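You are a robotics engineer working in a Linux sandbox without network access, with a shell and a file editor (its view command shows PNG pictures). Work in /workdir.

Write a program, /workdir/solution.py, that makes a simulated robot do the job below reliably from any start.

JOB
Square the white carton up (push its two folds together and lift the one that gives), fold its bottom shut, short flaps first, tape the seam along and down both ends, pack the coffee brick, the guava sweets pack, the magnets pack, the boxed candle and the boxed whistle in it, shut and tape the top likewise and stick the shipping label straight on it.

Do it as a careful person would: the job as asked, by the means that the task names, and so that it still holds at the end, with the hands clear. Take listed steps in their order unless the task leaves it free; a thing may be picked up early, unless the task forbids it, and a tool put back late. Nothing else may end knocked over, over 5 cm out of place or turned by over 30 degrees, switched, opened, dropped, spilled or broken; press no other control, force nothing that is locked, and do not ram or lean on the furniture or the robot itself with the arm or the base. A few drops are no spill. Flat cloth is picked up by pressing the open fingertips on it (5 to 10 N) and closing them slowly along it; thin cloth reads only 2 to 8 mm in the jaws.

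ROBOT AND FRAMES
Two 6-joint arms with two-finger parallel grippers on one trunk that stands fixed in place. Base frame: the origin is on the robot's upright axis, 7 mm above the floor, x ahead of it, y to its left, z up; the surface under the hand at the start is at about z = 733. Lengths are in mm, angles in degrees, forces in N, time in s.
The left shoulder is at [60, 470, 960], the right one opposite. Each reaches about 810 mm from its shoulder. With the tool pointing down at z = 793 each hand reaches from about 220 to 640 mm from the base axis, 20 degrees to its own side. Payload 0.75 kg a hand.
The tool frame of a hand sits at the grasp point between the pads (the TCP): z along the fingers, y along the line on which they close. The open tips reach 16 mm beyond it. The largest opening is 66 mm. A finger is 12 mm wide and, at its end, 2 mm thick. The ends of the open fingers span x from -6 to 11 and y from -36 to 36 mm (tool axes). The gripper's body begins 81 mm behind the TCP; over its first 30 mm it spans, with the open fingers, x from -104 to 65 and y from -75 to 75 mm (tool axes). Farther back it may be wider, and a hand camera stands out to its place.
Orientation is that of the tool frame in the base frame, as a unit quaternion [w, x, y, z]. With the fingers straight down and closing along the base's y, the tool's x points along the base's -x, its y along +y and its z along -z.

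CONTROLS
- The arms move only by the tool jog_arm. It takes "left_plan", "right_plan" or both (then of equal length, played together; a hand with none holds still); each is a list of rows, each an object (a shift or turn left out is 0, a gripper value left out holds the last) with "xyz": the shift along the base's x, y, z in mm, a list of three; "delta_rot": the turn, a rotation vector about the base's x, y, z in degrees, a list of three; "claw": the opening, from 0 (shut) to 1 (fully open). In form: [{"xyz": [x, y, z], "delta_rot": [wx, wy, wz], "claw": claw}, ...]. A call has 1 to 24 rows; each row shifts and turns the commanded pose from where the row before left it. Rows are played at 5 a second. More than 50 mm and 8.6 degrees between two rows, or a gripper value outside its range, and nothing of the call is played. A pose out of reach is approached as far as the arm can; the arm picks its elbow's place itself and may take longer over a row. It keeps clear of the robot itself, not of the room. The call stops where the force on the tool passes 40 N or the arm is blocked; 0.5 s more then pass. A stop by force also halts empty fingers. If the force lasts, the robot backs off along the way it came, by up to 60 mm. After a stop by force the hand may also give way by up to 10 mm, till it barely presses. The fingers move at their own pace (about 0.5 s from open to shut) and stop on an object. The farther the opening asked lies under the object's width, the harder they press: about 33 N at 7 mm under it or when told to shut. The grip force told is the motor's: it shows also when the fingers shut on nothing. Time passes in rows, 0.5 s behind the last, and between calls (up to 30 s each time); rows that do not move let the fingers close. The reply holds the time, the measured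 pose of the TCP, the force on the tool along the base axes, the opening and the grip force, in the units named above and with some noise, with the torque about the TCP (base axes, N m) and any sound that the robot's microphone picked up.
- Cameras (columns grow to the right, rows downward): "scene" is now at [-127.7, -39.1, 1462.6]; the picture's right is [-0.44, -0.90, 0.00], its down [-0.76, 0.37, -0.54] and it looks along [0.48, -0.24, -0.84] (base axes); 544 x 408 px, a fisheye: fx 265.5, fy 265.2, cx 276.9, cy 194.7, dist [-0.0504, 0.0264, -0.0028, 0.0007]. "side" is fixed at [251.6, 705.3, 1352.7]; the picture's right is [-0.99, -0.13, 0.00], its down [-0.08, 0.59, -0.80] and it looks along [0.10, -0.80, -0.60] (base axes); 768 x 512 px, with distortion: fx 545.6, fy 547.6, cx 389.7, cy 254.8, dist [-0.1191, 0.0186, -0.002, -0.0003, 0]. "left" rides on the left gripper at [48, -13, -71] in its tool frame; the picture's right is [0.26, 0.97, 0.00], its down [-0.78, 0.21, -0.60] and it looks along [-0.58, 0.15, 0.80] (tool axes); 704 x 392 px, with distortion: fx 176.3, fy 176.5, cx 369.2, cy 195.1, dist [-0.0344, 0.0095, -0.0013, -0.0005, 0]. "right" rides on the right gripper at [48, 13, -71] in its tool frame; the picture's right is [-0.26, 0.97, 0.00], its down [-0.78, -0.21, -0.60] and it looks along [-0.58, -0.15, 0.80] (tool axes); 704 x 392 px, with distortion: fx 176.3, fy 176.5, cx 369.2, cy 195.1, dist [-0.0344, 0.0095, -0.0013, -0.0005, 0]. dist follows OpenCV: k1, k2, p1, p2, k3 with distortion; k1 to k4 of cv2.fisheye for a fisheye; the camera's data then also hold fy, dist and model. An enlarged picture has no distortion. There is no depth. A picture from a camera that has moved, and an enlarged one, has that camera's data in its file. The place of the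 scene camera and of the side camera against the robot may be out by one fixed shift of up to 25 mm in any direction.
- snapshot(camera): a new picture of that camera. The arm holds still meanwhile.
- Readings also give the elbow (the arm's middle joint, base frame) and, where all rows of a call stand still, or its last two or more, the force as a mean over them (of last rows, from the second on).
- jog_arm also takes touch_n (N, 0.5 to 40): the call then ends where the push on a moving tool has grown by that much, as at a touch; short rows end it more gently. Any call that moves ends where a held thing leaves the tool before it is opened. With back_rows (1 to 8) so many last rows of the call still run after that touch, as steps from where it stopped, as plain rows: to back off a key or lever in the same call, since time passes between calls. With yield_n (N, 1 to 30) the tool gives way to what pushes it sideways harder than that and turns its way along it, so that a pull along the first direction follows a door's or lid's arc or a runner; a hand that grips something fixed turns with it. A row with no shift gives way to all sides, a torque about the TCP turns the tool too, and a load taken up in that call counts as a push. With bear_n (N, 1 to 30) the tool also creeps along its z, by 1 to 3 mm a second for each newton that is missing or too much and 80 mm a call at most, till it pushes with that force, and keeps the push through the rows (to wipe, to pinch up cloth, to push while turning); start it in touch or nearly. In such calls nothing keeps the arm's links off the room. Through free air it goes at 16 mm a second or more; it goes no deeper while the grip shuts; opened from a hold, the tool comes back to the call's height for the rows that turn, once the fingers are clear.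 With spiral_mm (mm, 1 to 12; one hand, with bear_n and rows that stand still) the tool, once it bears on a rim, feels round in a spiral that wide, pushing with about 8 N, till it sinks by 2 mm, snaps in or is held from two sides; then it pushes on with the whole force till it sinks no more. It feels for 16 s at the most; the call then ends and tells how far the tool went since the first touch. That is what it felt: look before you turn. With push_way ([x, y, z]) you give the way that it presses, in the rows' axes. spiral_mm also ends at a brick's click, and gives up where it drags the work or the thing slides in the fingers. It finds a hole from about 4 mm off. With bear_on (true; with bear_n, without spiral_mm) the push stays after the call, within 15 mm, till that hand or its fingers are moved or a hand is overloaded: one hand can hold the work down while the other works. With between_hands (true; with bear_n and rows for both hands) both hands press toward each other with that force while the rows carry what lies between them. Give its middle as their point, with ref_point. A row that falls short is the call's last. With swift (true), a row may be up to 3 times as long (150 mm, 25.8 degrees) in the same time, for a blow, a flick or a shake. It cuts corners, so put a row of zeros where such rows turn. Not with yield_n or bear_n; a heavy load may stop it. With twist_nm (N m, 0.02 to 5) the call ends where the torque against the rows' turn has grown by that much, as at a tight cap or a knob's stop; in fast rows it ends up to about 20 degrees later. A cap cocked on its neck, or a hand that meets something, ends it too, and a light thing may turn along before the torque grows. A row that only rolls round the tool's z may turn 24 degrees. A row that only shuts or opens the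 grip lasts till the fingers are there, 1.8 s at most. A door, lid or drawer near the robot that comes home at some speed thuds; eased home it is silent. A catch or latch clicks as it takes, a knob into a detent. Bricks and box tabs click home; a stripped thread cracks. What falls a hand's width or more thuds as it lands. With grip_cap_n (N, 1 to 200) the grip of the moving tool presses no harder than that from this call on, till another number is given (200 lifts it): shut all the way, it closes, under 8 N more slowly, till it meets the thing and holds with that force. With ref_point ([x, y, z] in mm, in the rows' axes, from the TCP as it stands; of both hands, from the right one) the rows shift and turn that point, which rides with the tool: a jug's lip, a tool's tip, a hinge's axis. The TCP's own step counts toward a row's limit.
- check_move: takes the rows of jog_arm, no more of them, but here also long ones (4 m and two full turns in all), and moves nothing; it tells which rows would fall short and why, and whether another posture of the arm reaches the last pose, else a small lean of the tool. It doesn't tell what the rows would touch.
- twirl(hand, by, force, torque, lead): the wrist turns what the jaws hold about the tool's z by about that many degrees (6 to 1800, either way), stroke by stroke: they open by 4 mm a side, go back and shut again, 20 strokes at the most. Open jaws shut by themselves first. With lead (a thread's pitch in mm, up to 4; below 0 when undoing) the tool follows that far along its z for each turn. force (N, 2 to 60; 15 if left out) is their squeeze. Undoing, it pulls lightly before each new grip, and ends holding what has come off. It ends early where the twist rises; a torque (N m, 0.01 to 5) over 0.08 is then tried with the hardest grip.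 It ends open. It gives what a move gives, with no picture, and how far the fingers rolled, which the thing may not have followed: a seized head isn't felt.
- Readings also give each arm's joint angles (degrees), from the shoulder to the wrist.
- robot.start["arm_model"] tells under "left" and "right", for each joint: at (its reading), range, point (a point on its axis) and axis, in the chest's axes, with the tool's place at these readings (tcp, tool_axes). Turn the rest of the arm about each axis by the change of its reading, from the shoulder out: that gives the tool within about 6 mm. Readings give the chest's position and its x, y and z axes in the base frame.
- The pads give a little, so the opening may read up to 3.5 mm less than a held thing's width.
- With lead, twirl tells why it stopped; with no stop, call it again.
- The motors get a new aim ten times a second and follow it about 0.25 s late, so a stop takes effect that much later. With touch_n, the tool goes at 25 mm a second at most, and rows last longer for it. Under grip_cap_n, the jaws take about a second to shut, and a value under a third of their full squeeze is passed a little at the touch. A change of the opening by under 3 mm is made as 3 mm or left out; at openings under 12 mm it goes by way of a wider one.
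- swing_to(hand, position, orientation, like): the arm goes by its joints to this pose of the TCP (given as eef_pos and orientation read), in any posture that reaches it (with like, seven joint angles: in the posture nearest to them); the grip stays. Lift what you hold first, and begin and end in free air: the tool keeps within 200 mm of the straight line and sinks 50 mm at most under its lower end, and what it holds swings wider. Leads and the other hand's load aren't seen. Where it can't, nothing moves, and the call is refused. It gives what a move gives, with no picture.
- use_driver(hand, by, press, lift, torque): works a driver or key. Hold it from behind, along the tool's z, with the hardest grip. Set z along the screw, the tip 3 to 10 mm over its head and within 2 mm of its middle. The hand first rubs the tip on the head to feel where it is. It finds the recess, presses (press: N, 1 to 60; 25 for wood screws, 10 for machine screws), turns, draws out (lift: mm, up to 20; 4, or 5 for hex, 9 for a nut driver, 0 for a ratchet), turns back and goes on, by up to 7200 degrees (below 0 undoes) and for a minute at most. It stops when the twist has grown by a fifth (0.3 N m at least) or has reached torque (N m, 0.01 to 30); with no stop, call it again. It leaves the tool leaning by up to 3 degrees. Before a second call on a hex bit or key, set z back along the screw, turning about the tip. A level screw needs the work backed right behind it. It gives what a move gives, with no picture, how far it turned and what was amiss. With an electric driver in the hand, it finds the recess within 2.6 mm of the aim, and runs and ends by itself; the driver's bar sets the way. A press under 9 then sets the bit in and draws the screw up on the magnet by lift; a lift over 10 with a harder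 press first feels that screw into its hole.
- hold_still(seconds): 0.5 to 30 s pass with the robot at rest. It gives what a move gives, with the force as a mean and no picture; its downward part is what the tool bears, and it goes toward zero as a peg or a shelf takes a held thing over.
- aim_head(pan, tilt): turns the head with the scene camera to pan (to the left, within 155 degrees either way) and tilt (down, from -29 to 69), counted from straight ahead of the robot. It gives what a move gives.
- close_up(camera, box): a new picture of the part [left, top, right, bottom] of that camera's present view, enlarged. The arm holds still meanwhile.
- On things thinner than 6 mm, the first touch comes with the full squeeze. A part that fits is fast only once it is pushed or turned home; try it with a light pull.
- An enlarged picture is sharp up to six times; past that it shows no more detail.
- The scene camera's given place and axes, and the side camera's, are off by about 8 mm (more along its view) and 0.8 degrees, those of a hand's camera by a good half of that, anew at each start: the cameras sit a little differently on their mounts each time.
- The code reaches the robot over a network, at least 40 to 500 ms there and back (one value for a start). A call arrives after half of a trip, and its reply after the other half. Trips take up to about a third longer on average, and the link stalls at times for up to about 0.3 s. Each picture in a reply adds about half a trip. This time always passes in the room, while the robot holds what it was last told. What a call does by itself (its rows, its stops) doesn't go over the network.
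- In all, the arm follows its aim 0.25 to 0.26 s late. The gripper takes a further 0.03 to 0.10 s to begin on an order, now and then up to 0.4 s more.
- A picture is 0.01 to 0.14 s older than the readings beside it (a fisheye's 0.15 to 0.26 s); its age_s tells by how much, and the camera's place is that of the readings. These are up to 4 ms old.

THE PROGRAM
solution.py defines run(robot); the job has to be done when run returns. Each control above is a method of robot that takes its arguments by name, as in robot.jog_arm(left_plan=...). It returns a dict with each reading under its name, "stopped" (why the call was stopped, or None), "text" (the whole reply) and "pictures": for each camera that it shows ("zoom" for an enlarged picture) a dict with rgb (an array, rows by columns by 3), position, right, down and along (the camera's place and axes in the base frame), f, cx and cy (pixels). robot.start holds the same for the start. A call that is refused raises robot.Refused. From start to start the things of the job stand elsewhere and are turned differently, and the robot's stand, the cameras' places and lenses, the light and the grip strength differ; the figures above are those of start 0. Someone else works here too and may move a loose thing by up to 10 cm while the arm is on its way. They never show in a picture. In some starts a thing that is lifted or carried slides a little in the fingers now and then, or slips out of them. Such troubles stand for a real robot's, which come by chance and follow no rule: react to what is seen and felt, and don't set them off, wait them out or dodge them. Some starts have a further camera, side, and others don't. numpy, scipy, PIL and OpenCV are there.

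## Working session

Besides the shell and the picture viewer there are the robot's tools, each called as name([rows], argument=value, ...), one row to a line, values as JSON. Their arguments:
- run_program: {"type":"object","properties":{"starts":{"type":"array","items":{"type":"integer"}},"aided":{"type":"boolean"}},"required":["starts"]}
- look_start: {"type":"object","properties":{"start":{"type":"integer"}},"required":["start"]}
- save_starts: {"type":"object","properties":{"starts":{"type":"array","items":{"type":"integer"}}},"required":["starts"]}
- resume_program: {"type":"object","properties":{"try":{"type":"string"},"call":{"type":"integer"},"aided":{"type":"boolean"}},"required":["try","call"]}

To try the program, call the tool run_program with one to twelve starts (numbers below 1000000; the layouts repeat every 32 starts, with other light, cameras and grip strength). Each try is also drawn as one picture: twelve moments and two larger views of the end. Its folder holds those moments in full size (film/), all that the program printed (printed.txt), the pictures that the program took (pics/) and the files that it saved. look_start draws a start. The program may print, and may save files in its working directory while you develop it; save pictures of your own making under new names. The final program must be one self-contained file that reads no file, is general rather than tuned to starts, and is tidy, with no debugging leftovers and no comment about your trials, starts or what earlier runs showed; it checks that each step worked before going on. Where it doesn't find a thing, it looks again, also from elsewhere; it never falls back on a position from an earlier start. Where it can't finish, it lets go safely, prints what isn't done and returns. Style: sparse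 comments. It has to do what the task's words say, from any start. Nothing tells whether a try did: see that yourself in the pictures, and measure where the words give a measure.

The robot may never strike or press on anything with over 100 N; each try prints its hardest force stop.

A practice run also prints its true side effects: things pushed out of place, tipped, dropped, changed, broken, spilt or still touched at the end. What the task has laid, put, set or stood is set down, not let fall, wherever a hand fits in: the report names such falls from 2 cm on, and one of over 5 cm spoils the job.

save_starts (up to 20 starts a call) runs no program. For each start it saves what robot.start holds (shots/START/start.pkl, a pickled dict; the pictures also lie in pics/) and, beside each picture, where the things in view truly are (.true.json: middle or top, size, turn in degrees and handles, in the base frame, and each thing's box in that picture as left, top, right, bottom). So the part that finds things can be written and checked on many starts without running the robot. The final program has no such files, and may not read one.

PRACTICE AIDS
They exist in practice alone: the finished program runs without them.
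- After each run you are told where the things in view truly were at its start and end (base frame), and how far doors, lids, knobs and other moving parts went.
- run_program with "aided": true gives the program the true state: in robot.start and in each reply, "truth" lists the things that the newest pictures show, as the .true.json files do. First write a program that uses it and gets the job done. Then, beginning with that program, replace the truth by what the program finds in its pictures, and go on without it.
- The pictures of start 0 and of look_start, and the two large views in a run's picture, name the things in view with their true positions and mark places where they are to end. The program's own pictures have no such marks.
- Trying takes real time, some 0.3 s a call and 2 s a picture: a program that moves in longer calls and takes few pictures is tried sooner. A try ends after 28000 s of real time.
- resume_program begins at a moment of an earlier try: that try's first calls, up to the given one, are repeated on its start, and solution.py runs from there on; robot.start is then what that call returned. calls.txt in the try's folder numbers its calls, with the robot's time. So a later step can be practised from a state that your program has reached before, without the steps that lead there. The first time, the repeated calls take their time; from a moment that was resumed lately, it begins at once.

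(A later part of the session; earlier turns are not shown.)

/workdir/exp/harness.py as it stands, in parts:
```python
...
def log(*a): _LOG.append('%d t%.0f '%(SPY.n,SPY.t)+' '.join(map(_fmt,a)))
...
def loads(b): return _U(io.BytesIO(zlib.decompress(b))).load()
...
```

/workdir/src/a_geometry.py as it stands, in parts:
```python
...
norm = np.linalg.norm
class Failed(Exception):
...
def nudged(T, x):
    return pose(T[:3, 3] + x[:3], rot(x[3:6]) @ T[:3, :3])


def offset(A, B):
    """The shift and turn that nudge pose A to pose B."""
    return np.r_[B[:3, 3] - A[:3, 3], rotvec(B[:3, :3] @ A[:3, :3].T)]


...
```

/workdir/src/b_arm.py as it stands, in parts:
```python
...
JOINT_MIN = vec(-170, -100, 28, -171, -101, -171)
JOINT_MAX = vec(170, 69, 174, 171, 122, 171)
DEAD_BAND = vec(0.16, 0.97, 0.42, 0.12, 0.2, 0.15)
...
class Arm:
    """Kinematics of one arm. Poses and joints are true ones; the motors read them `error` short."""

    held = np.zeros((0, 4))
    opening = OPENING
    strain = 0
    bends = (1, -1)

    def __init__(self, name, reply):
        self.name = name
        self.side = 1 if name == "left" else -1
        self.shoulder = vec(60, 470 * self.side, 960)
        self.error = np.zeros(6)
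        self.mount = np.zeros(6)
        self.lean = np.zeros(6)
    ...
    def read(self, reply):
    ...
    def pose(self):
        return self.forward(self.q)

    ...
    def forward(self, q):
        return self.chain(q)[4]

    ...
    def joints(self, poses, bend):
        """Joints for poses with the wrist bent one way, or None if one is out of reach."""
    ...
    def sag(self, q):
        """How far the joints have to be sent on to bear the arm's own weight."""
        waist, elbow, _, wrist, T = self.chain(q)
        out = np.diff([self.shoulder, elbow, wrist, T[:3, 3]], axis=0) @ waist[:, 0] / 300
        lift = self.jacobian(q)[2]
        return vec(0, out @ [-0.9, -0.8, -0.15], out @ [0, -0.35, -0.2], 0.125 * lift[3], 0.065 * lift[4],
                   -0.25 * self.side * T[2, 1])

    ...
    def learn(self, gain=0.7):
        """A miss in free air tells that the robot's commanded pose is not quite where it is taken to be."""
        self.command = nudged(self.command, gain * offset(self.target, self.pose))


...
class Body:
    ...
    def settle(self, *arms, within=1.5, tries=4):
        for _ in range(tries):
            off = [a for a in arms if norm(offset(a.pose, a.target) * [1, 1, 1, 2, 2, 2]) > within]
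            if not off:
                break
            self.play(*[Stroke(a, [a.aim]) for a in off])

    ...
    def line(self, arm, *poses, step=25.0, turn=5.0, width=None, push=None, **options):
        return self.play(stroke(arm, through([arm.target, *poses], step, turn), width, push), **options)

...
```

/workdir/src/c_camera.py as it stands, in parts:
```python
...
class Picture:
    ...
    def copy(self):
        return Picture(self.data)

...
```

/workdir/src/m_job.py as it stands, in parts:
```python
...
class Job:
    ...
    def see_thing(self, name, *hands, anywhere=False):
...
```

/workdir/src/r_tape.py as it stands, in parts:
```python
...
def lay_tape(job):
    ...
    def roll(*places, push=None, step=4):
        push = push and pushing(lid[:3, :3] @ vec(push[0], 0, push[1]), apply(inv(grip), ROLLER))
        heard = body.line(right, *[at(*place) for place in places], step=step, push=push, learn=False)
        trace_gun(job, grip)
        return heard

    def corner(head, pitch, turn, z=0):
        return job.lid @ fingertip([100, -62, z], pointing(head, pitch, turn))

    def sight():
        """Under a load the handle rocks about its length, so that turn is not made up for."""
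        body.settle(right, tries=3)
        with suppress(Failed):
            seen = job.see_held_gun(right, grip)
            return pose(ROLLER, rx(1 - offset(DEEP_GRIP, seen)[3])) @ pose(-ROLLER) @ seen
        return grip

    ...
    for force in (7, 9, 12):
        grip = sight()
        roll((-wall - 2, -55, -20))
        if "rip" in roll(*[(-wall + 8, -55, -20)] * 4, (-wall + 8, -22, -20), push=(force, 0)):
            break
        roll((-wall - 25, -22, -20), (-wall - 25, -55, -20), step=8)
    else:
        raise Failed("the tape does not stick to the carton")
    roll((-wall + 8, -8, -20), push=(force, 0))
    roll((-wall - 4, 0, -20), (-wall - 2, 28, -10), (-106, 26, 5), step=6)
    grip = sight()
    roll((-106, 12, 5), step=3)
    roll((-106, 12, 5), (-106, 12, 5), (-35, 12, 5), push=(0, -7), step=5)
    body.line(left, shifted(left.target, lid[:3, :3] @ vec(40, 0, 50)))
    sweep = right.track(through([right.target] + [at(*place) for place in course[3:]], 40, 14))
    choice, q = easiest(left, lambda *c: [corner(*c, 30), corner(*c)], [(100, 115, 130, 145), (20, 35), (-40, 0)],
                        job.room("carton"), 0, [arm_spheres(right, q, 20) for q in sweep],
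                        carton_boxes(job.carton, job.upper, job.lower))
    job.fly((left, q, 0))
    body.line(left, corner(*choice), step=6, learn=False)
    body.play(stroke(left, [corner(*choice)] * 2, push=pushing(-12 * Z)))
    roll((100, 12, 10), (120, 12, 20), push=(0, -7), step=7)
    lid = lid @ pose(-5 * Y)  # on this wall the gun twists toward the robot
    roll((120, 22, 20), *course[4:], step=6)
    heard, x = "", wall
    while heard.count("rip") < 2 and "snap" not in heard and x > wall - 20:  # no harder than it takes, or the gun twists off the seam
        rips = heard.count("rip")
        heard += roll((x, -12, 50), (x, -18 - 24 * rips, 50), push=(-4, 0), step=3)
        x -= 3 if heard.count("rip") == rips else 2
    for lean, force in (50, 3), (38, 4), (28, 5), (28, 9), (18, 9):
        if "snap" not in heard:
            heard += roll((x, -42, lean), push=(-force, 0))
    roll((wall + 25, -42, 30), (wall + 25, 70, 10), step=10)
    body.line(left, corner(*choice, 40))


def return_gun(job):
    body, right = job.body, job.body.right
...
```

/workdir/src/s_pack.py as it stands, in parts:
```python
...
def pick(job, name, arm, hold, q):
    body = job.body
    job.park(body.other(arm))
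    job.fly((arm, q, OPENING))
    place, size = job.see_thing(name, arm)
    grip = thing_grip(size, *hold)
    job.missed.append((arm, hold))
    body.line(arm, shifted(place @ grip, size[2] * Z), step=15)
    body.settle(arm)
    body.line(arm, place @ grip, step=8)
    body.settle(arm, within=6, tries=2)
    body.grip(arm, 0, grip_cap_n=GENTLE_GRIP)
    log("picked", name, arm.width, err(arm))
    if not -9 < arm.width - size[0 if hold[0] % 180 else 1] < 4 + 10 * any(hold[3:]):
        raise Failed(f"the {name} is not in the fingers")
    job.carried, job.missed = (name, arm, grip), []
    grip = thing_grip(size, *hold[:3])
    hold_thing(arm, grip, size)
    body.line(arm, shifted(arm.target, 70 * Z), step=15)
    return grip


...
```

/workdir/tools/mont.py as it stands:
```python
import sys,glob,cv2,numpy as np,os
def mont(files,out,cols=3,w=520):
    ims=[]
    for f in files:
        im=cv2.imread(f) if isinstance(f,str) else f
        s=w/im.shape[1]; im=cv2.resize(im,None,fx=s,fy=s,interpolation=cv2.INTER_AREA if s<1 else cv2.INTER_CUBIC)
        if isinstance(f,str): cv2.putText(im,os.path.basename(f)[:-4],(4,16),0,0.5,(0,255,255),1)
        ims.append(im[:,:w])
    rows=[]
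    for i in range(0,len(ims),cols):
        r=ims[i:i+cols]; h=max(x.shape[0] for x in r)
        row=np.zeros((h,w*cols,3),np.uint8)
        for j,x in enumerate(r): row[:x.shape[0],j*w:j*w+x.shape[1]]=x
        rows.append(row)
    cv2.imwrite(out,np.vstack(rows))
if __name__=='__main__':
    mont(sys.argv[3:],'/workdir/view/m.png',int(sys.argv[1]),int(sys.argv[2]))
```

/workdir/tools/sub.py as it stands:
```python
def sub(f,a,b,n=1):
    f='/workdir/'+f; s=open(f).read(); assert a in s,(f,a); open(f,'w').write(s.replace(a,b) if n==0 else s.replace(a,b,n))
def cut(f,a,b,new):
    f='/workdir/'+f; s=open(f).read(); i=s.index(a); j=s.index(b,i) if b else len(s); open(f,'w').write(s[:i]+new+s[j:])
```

```bash
cd /workdir && ls runs/110_start93 | grep -i trace; cat > tools/tr.py <<'EOF'
# tr.py run from to side [thing]: readings per call, tool in the thing's frame (ungauged truth)
import sys,pickle,zlib,glob,numpy as np
np.set_printoptions(precision=1,suppress=True,linewidth=200)
f=glob.glob(f'/workdir/runs/{sys.argv[1]}/trace*')[0]; b=open(f,'rb').read()
try: b=zlib.decompress(b)
except Exception: pass
s=sys.argv[4]
for n,k,r,kw in pickle.loads(b):
    if int(sys.argv[2])<=n<=int(sys.argv[3]):
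        t=[(t['centre'],t['yaw'],t['tilt']) for t in r.get('truth') or [] if len(sys.argv)>5 and sys.argv[5] in t['name']]
        p=kw.get(s+'_plan') or []
        print(n,k[:4],r.get(s+'_eef_pos',''),'F',np.round(r.get(s+'_force',[])),r.get(s+'_gripper_width',''),len(p),np.sum([x.get('xyz',[0,0,0]) for x in p],0) if p else '',*t)
EOF
python3 tools/tr.py 110_start93 262 277 left coffee; python3 tools/tr.py 110_start99 86 100 left coffee;  python3 tools/tr.py 110_start99 121 131 left coffee
```

```text
trace.pkl
262 jog_ [243.1, 283.7, 840.4] F [ 0. -2.  3.] 65.9 15 [  49.5   40.4 -120.7] ([246.0, 283.0, 756.0], -76.0, 0)
263 clos  F []  0  ([246.0, 283.0, 756.0], -76.0, 0)
264 snap  F []  0  ([246.0, 283.0, 756.0], -76.0, 0)
265 jog_ [245.3, 284.6, 804.8] F [ 0. -1.  3.] 65.9 4 [  2.    0.2 -34.5] ([265.0, 192.0, 756.0], -77.0, 0)
266 jog_ [245.3, 285.6, 803.5] F [-2.  1.  1.] 65.9 2 [ 0.6 -0.8  0.6] ([265.0, 192.0, 756.0], -77.0, 0)
267 jog_ [244.8, 286.6, 804.1] F [-2.  3. -1.] 65.9 2 [ 0.6 -1.5  1.5] ([265.0, 192.0, 756.0], -77.0, 0)
268 jog_ [245.2, 284.8, 804.1] F [-2.  3.  1.] 65.9 2 [ 1.  -2.2  1.1] ([265.0, 192.0, 756.0], -77.0, 0)
269 jog_ [245.7, 284.3, 804.3] F [-2.  2. -0.] 65.9 2 [ 0.7 -0.9  1. ] ([265.0, 192.0, 756.0], -77.0, 0)
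270 jog_ [249.5, 279.4, 773.9] F [-0. -0.  3.] 65.9 6 [  0.2  -0.2 -35.2] ([265.0, 192.0, 756.0], -77.0, 0)
271 jog_ [248.0, 281.3, 770.8] F [ 0. -0.  2.] 65.9 2 [-2.2  2.9 -3.2] ([265.0, 192.0, 756.0], -77.0, 0)
272 jog_ [248.0, 281.4, 770.8] F [-0. -1.  2.] 0.0 3 [0 0 0] ([265.0, 192.0, 756.0], -77.0, 0)
273 hold [247.9, 281.4, 770.8] F [ 0. -2.  3.] 0.0 0  ([265.0, 192.0, 756.0], -77.0, 0)
274 jog_ [247.9, 281.4, 770.8] F [ 1. -1.  2.] 11.9 3 [0 0 0] ([265.0, 192.0, 756.0], -77.0, 0)
275 jog_ [249.5, 271.4, 830.4] F [ 0.  0. -5.] 11.9 6 [  5.9 -17.3  70.5] ([265.0, 192.0, 756.0], -77.0, 0)
276 clos  F []  0  ([265.0, 192.0, 756.0], -77.0, 0)
277 jog_ [295.1, 489.8, 1106.7] F [ 1. -1. -4.] 65.9 17 [ 40.3 224.4 274.5] ([265.0, 192.0, 756.0], -77.0, 0)
86 jog_ [261.4, 262.2, 838.8] F [ 4. -4. -2.] 65.9 12 [-178.6 -138.1   -6.4] ([263.0, 264.0, 752.0], -90.0, 0)
87 clos  F []  0  ([263.0, 264.0, 752.0], -90.0, 0)
88 snap  F []  0  ([263.0, 264.0, 752.0], -90.0, 0)
89 jog_ [259.7, 264.0, 798.4] F [-0. -2.  2.] 65.9 4 [ -3.2   3.2 -45.2] ([227.0, 212.0, 752.0], -91.0, 0)
90 jog_ [259.3, 264.1, 798.4] F [-0.  0.  2.] 65.9 2 [ 0.9 -1.4  2.9] ([227.0, 212.0, 752.0], -91.0, 0)
91 jog_ [259.2, 264.2, 798.4] F [ 0. -1. -3.] 65.9 2 [ 1.2 -1.5  2.9] ([227.0, 212.0, 752.0], -91.0, 0)
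92 jog_ [258.3, 264.8, 798.7] F [-2.  2. -2.] 65.9 2 [ 1.3 -1.6  2.9] ([227.0, 212.0, 752.0], -91.0, 0)
93 jog_ [259.7, 263.6, 798.9] F [ 2.  0. -3.] 65.9 2 [ 1.9 -2.1  2.6] ([227.0, 212.0, 752.0], -91.0, 0)
94 jog_ [265.9, 257.3, 788.2] F [0. 0. 5.] 65.9 6 [  1.2  -0.3 -33.2] ([227.0, 212.0, 752.0], -91.0, 0)
95 hold [265.9, 257.3, 788.2] F [-0.  0.  5.] 65.9 0  ([227.0, 212.0, 752.0], -91.0, 0)
96 jog_ [265.9, 257.3, 788.2] F [-1.  2.  5.] 65.9 3 [0 0 0] ([227.0, 212.0, 752.0], -91.0, 0)
97 jog_ [265.3, 254.5, 852.2] F [ 0.  1. -4.] 65.9 7 [ 2.1 -5.8 71.5] ([227.0, 212.0, 752.0], -91.0, 0)
98 clos  F []  0  ([227.0, 212.0, 752.0], -91.0, 0)
99 jog_ [304.5, 487.4, 1106.2] F [ 2. -0. -3.] 65.9 17 [ 30.9 238.3 250.1] ([227.0, 212.0, 752.0], -91.0, 0)
100 clos  F []  0  ([227.0, 212.0, 752.0], -91.0, 0)
121 clos  F []  0  ([227.0, 212.0, 752.0], -91.0, 0)
122 snap  F []  0  ([227.0, 212.0, 752.0], -91.0, 0)
123 jog_ [229.0, 213.4, 804.3] F [ 2. -1.  2.] 65.9 4 [  0.3   2.  -32.1] ([227.0, 212.0, 752.0], -91.0, 0)
124 jog_ [228.1, 215.5, 802.1] F [-3.  2.  1.] 65.9 2 [ 1.1 -0.2 -0. ] ([227.0, 212.0, 752.0], -91.0, 0)
125 jog_ [228.8, 215.5, 802.1] F [-3.  3.  1.] 65.9 2 [ 1.6 -1.8  1.5] ([227.0, 212.0, 752.0], -91.0, 0)
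126 jog_ [230.5, 213.3, 803.6] F [-3.  2.  2.] 65.9 2 [ 1.2 -1.8  1.5] ([227.0, 212.0, 752.0], -91.0, 0)
127 jog_ [239.0, 208.1, 781.4] F [-5. 14. 32.] 66.1 6 [  5.   -2.3 -34.2] ([231.0, 207.0, 766.0], -91.0, 42)
128 jog_ [236.4, 209.1, 774.6] F [ 1. -0. -4.] 65.9 2 [-5.6  4.3 -9.4] ([226.0, 201.0, 752.0], -106.0, 0)
129 hold [236.6, 208.9, 775.8] F [ 0. -1. -4.] 65.9 0  ([226.0, 201.0, 752.0], -106.0, 0)
130 jog_ [236.6, 208.9, 775.8] F [-1. -1. -4.] 65.9 3 [0 0 0] ([226.0, 201.0, 752.0], -106.0, 0)
131 jog_ [258.0, 231.5, 837.6] F [-2. -1. -4.] 65.9 6 [22.2 23.  62.1] ([226.0, 201.0, 752.0], -106.0, 0)
```

```bash
cd /workdir && cat > tools/fric.py <<'EOF'
exec(open('/workdir/tools/load.py').read())
import zlib
def rows_of(run):
    b=open(f'/workdir/runs/{run}/trace.pkl','rb').read()
    try: b=zlib.decompress(b)
    except Exception: pass
    tr=pickle.loads(b); out=[]
    for s in('left','right'):
        r0=next(r for n,k,r,kw in tr if s+'_eef_pos' in r); arm=Arm(s,r0); C=None; d=np.zeros(6)
        for n,k,r,kw in tr:
            if s+'_eef_pos' not in r: continue
            q0=arm.q; arm.read(r)
            if k=='swing_to' and kw['hand']==s:
                w,x,y,z=kw['orientation']; C=pose(kw['position'],Rotation.from_quat([x,y,z,w]).as_matrix())
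            if r.get('stopped'): C=None
            if k=='jog_arm' and s+'_plan' in kw and C is not None:
                P=[C]
                for row in kw[s+'_plan']: P.append(nudged(P[-1],np.r_[row.get('xyz',[0,0,0]),row.get('delta_rot',[0,0,0])]))
                C=P[-1]; Q=arm.joints(P,np.sign(arm.q[4]))
                if Q is None: continue
                p=q0.copy()
                for q in Q: p=np.clip(p,q-arm.sag(q)-1.6*DEAD_BAND,q-arm.sag(q)+1.6*DEAD_BAND)
                dirn=(Q[-1]-arm.sag(Q[-1])-p)/(1.6*DEAD_BAND)
                out.append((s,n,Q[-1],arm.q,arm.sag(arm.q),dirn,arm.width,arm.pose[2,3],Q[-1]-Q[max(0,len(Q)-5)]))
    return out
if __name__=='__main__':
  REACH=610; JOINT_MAX[1]=100; JOINT_MIN[2]=0
  ALL={}
  for run in sorted(glob.glob('/workdir/runs/110*')):
    R=ALL[run]=rows_of(run.split('/')[-1]); line=run[-2:]
    for s in('left','right'):
      for j in(1,2):
        D=np.array([(r[2][j]-r[3][j]-r[4][j],r[5][j],r[4][j]) for r in R if r[0]==s and abs(r[5][j])>.98 and r[6]>45 and r[7]>790])
        m=D[:,2].mean()*0+(-1.2,-.33)[j-1]; A=np.c_[np.ones(len(D)),D[:,2]-m,D[:,1],D[:,1]*(m-D[:,2])]
        x=least_squares(lambda x:A@x-D[:,0],np.zeros(4),loss='cauchy',f_scale=.1).x; line+=' |%s%d %s %.2f'%(s[0],j,' '.join('%.2f'%v for v in x),np.median(np.abs(A@x-D[:,0])))
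    print(line)
  pickle.dump(ALL,open('/tmp/fric.pkl','wb'))
EOF
python3 tools/fric.py
```

```text
90 |l1 -0.13 0.39 1.16 0.63 0.20 |l2 0.19 0.32 0.42 0.18 0.24 |r1 -0.05 -0.09 1.21 0.96 0.11 |r2 0.10 -0.48 0.30 -0.54 0.22
91 |l1 0.17 -0.08 1.00 0.79 0.17 |l2 -0.11 1.05 0.52 0.98 0.25 |r1 -0.00 0.85 1.20 0.00 0.19 |r2 -0.05 -4.59 0.39 1.80 0.21
92 |l1 -0.01 0.19 1.12 0.62 0.13 |l2 -0.19 -1.50 0.39 0.23 0.19 |r1 -0.15 0.33 1.09 0.65 0.12 |r2 0.29 -0.78 0.35 0.64 0.22
93 |l1 -0.04 0.17 1.05 0.51 0.11 |l2 0.03 -0.89 0.41 -0.25 0.12 |r1 -0.17 -0.21 1.13 1.28 0.23 |r2 -0.01 2.08 0.38 -0.59 0.20
94 |l1 -0.10 0.08 1.04 0.54 0.11 |l2 0.02 0.14 0.47 0.42 0.17 |r1 -0.02 0.10 1.10 0.74 0.07 |r2 -0.08 -1.72 0.42 -0.31 0.12
95 |l1 -0.16 0.19 1.10 0.65 0.15 |l2 0.11 -0.93 0.49 -0.30 0.15 |r1 0.02 -0.19 1.13 0.83 0.21 |r2 -0.04 -0.51 0.51 -0.29 0.22
96 |l1 -0.20 0.40 0.99 0.53 0.13 |l2 0.09 -0.43 0.50 0.60 0.18 |r1 -0.36 0.38 1.15 1.21 0.07 |r2 0.12 0.51 0.53 0.35 0.04
97 |l1 -0.02 -0.00 1.09 0.75 0.13 |l2 -0.09 -0.13 0.49 0.13 0.19 |r1 -0.05 -0.38 1.28 1.36 0.12 |r2 0.02 -3.00 0.39 -0.77 0.27
98 |l1 0.03 0.20 1.14 0.55 0.18 |l2 -0.08 -0.70 0.33 -0.22 0.21 |r1 0.37 -0.87 0.99 0.73 0.08 |r2 -0.29 -4.79 0.23 -3.14 0.08
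99 |l1 -0.11 0.14 1.02 0.44 0.19 |l2 -0.01 -0.64 0.40 -0.47 0.27 |r1 -0.05 0.12 1.23 0.72 0.13 |r2 -0.14 -1.84 0.42 0.50 0.28
```

```bash
cd /workdir && cat > /tmp/f2.py <<'EOF'
import pickle,numpy as np
from scipy.optimize import least_squares
np.set_printoptions(precision=2,suppress=True,linewidth=200)
ALL=pickle.load(open('/tmp/fric.pkl','rb')); DB=[0.16, 0.97, 0.42, 0.12, 0.2, 0.15]
for j in range(6):
  for S in('left','right'):
    A=[];y=[];y0=[]
    for R in ALL.values():
        R=[r for r in R if r[0]==S and abs(r[5][j])>.98 and r[6]>45 and r[7]>790]
        f=lambda r:np.array([r[4][j],r[5][j],r[5][j]*abs(r[4][j])]); e=lambda r:r[2][j]-r[3][j]-r[4][j]
        for a,b in zip(R,R[1:]):
            if b[1]-a[1]<25 and abs(a[2][j]-b[2][j])>1.5: A.append(f(b)-f(a)); y.append(e(b)-e(a))
    A=np.array(A);y=np.array(y); x=least_squares(lambda x:A@x-y,np.zeros(3),loss='cauchy',f_scale=.1).x
    print(j,S[0],len(y),x,'new',np.percentile(np.abs(A@x-y),[50,80]),'old',np.percentile(np.abs(A[:,1]*DB[j]-y),[50,80]))
EOF
python3 /tmp/f2.py; cat /tmp/fuzz.txt | sed -E 's/[0-9]+: [0-9]+c; //g'
```

```text
0 l 491 [0.   0.17 0.  ] new [0.14 0.33] old [0.15 0.33]
0 r 260 [0.  0.2 0. ] new [0.2  0.83] old [0.21 0.85]
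1 l 784 [0.04 0.41 0.54] new [0.21 0.49] old [0.27 0.61]
1 r 332 [0.27 0.26 0.69] new [0.2  0.45] old [0.28 0.58]
2 l 802 [ 0.11  0.43 -0.06] new [0.27 0.64] old [0.27 0.64]
2 r 383 [0.29 0.38 0.15] new [0.25 0.51] old [0.25 0.49]
3 l 591 [-0.07  0.07  0.62] new [0.24 0.47] old [0.25 0.48]
3 r 304 [-0.3  -0.01  0.73] new [0.24 0.7 ] old [0.27 0.64]
4 l 802 [0.18 0.22 0.28] new [0.23 0.48] old [0.23 0.49]
4 r 368 [-0.63  0.26 -0.07] new [0.22 0.41] old [0.22 0.42]
5 l 676 [-1.09  0.24  0.29] new [0.26 0.54] old [0.29 0.55]
5 r 334 [-2.38  0.15  0.78] new [0.27 0.62] old [0.31 0.65]
```

```bash
cd /workdir && cat > /tmp/ed.py <<'EOF'
exec(open('tools/sub.py').read())
f='src/b_arm.py'
sub(f,'''        """A miss in free air tells that the robot's commanded pose is not quite where it is taken to be."""
        self.command = nudged(self.command, gain * offset(self.target, self.pose))
''','''        """A miss in free air tells that the commanded pose is not quite where it is taken to be, or that a joint sticks."""
        miss = gain * (self.q - self.aim)
        stuck = np.abs(self.q - self.rested) < 0.3 * np.abs(miss)
        lean = np.clip(self.lean - stuck * miss / DEAD_BAND, -1, 1)
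        self.command = nudged(self.command, offset(self.target, self.forward(self.aim + miss + DEAD_BAND * (lean - self.lean))))
        self.lean, self.rested = lean, self.q
''')
sub(f,'''    strain = 0
''','''    strain = rested = 0
''')
f='src/s_pack.py'
sub(f,'''    body.settle(arm)
    body.line(arm, place @ grip, step=8)
''','''    body.settle(arm)
    if norm(offset(place, job.see_thing(name, arm)[0])) > 8:
        raise Failed(f"the {name} has moved")
    body.line(arm, job.things[name][0] @ grip, step=6)
''')
sub('src/u_main.py','tries=6','tries=8')
EOF
python3 /tmp/ed.py; ls runs/110_start90/v_*; cat /tmp/fuzz.txt | sed -E 's/[0-9]+: [0-9]+c; //g'
```

```text
runs/110_start90/v_0279_tape.jpg
runs/110_start90/v_0570_tape.jpg
runs/110_start90/v_0675_tape.jpg
```

```bash
cd /workdir && python3 tools/mont.py 1 1200 runs/110_start90/v_0570_tape.jpg
```

```text
(no output)
```

View /workdir/view/m.png

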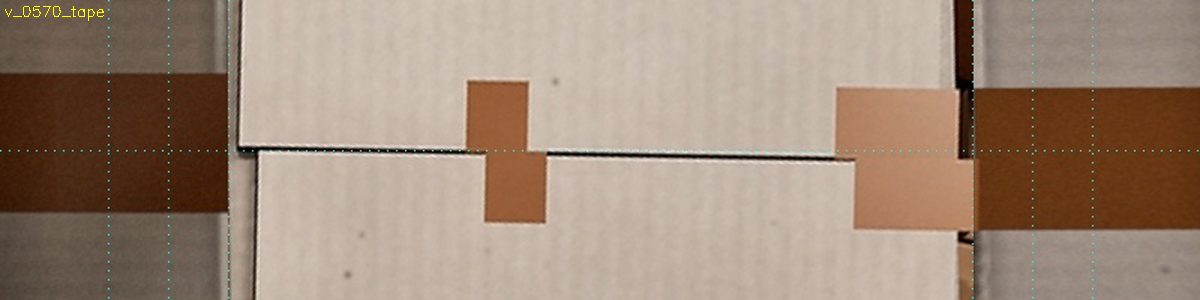

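```bash
cd /workdir && cat > tools/top.py <<'EOF'
import sys,glob,re
for p in sys.argv[1:]:
  for d in sorted(glob.glob(f'/workdir/runs/{p}*')):
    o='';on=False
    for l in open(d+'/log.txt'):
        m=re.search(r'aim \((-?\d+) -?\d+ (-?\d+)\) read \(\S+ \S+ (\S+)\) true \(\S+ \S+ (\S+)\) F \(\S+ \S+ (\S+)\)',l)
        if m and m[2]=='12':
            o+=(' | ' if m[1]=='-106' else ' ')+'r%s t%s F%s;'%(m[3],m[4],m[5]); on=m[1]!='120'
        elif on and 'heard' in l: o+=' '+re.search(r'heard: ([a-z, ]+)',l)[1].replace('rip','R').replace('snap','SNAP')
    print(d[-2:],o)
EOF
python3 tools/top.py 110 094 100
```

```text
90  | r10 t14 F-1; R, R r7 t12 F2; R R, R, R, R r6 t11 F2; | r12 t17 F-1; R r6 t12 F-2; SNAP, R r5 t11 F-3; | r9 t14 F1; R, R r5 t11 F1; R, R, R, R r5 t12 F-1;
91  | r11 t12 F1; R, R, R r11 t11 F7; R, R, R, R R r12 t11 F4;
92  | r11 t11 F2; R, R, R r10 t10 F6; R, R, R, R R r11 t10 F3; | r10 t11 F1; R, R r10 t12 F6; R, R, R, R R r11 t11 F4;
93  | r13 t14 F-1; R, R r11 t12 F3; R, R, R, R R r14 t11 F2; | r12 t15 F0; R, R r9 t11 F4; R R, R, R R r13 t11 F4;
94  | r13 t14 F-1; R, R r11 t12 F4; R, R, R, R R r13 t11 F3; | r11 t12 F1; R, R, R r12 t12 F8; R, R, R, R R r13 t11 F5;
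95  | r15 t14 F0; R, R r11 t11 F2; R, R, R, R R r9 t11 F0; | r15 t14 F0; R, R r11 t12 F6; R R, R, R R r10 t11 F4;
96  | r16 t18 F-1; R, R r8 t11 F-3; R R, R, SNAP, R r7 t11 F-1;
97  | r12 t13 F1; R, R, R r12 t11 F5; R, R, R, R R r11 t9 F2; | r11 t12 F-1; R, R, R r12 t12 F9; R, R, R, R R r14 t12 F5;
98  | r13 t13 F1; R, R r11 t11 F4; R, R, R, R R r11 t10 F0;
99  | r10 t11 F1; R, R, R r10 t11 F5; R, R, R, R R r10 t11 F2; | r16 t17 F0; R, R, R r10 t12 F2; R, R, R, R r10 t11 F0;
76  | r11 t11 F0; R, R, R r11 t10 F2; R, R, R R r11 t11 F1;
78  | r13 t14 F-1; R, R, R r10 t11 F2; R, R, R, R R r11 t10 F2; | r11 t12 F3; R, R r11 t11 F8; R, R, R, R R r12 t11 F5;
79  | r9 t11 F1; R, R r9 t11 F4; R, R, R, R R r11 t11 F4; | r10 t12 F1; R, R r10 t12 F6; R, R, R, R R r12 t12 F4;
84  | r14 t16 F-1; R, R r10 t11 F2; R, R, R, R R r13 t11 F2; | r13 t15 F-1; R, R, R r11 t12 F4; R, R, R R r13 t12 F3;
85  | r9 t12 F0; R, R r7 t11 F2; R, R, R, R R r5 t11 F0; | r9 t12 F0; R, R r8 t12 F5; R, R, R, R R r5 t12 F1;
87  | r12 t13 F0; R, R r10 t12 F5; R, R, R, R R r10 t11 F2;
88  | r14 t18 F-1; R, R, R r7 t12 F-1; R, R, R, R r9 t11 F1; | r11 t14 F-1; R, R, R r8 t11 F3; R, R, R, R r6 t7 F-1;
89  | r7 t11 F3; R, R r7 t11 F6; R, R, R, R R r8 t11 F3; | r8 t12 F1; R, R r8 t12 F6; R R, R, R R r8 t11 F4;
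76  | r14 t13 F0; R, R r12 t12 F4; R, R, R, R R r12 t11 F1;
```

```bash
cd /workdir && cat > /tmp/ed.py <<'EOF'
exec(open('tools/sub.py').read())
f='src/r_tape.py'
sub(f,'''    roll((-wall + 8, -8, -20), push=(force, 0))
    roll((-wall - 4, 0, -20), (-wall - 2, 28, -10), (-106, 26, 5), step=6)
    grip = sight()
    roll((-106, 12, 5), step=3)
    roll((-106, 12, 5), (-106, 12, 5), (-35, 12, 5), push=(0, -7), step=5)
''','''    on_the_way = roll((-wall + 8, -8, -20), push=(force, 0))
    on_the_way += roll((-wall - 4, 0, -20), (-wall - 2, 28, -10), (-106, 26, 5), step=6)
    grip = sight()
    roll((-106, 12, 5), step=3)
    for force in 7, 10, 13:
        roll(*[(-106, 12, 5)] * 3, push=(0, -force))
        if right.force[2] > 3:
            break
    on_the_way += roll((-35, 12, 5), push=(0, -force), step=5)
''')
sub(f,"    roll((100, 12, 10), (120, 12, 20), push=(0, -7), step=7)","    on_the_way += roll((100, 12, 10), (120, 12, 20), push=(0, -force), step=7)")
sub(f,'''    body.line(left, corner(*choice, 40))
''','''    body.line(left, corner(*choice, 40))
    if "snap" in on_the_way:
        raise Failed("the tape tore")
''')
EOF
python3 /tmp/ed.py; python3 tools/mont.py 1 1000 runs/110_start96/v_*tape.jpg; grep -B3 -A1 "snap" runs/110_start90/log.txt | sed -n 1,22p | cut -c1-110;  cat /tmp/fuzz.txt | sed -E 's/[0-9]+: [0-9]+c; //g'; wc -w /tmp/fuzz.txt
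```

```text
261 t589 TEXT ['heard: rip, rip, rip']
261 t589 aim (128 -5 -42) read (129 -4 -45) true (135 1 -45) F (6 0 0) 12.70 (1 -3 0)
262 t590 aim (126 -5 -42) read (129 -3 -47) true (135 0 -48) F (14 -4 -4) 12.70 (1 -3 0)
263 t594 TEXT ['heard: snap']
263 t594 aim (126 -5 -42) read (125 -1 -53) true (132 3 -53) F (9 -1 -7) 12.70 (8 -6 4)
--
527 t1216 aim (-161 0 -55) read (-163 1 -57) true (-166 3 -56) F (-1 -1 0) 12.70 (-2 -2 -1)
531 t1220 see_held_gun 91/102 roller err (2 1 -4) slid (-1 -1 4 -2 1 -1) 12.70
532 t1223 aim (-138 0 -55) read (-138 0 -53) true (-140 6 -50) F (0 -5 -8) 12.70 (-2 -2 -1)
533 t1227 TEXT ['heard: rip, snap, rip, snap, rip']
533 t1227 aim (-128 0 -22) read (-127 0 -20) true (-136 9 -22) F (-6 -2 -12) 13.70 (-2 -2 -1)
--
542 t1248 TEXT ['heard: rip']
542 t1248 aim (-35 0 12) read (-41 4 6) true (-38 8 12) F (-4 3 -2) 12.70 (-2 -2 -1)
543 t1250 easiest left (130, 35, -40) 14.25 (43 49 64 59 70 -64) 
547 t1264 TEXT ['heard: snap, rip']
548 t1267 aim (120 0 12) read (121 6 5) true (124 8 11) F (-7 2 -3) 12.70 (-2 -1 -1)
549 t1272 TEXT ['heard: snap']
550 t1275 aim (142 -5 -12) read (143 -2 -10) true (148 1 -8) F (-8 3 -2) 12.70 (-2 -1 -1)
--
553 t1287 aim (131 -5 -42) read (130 -4 -39) true (137 -2 -39) F (5 -1 -1) 13.00 (-2 -1 -1)
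554 t1288 TEXT ['heard: rip']
32 /tmp/fuzz.txt
```

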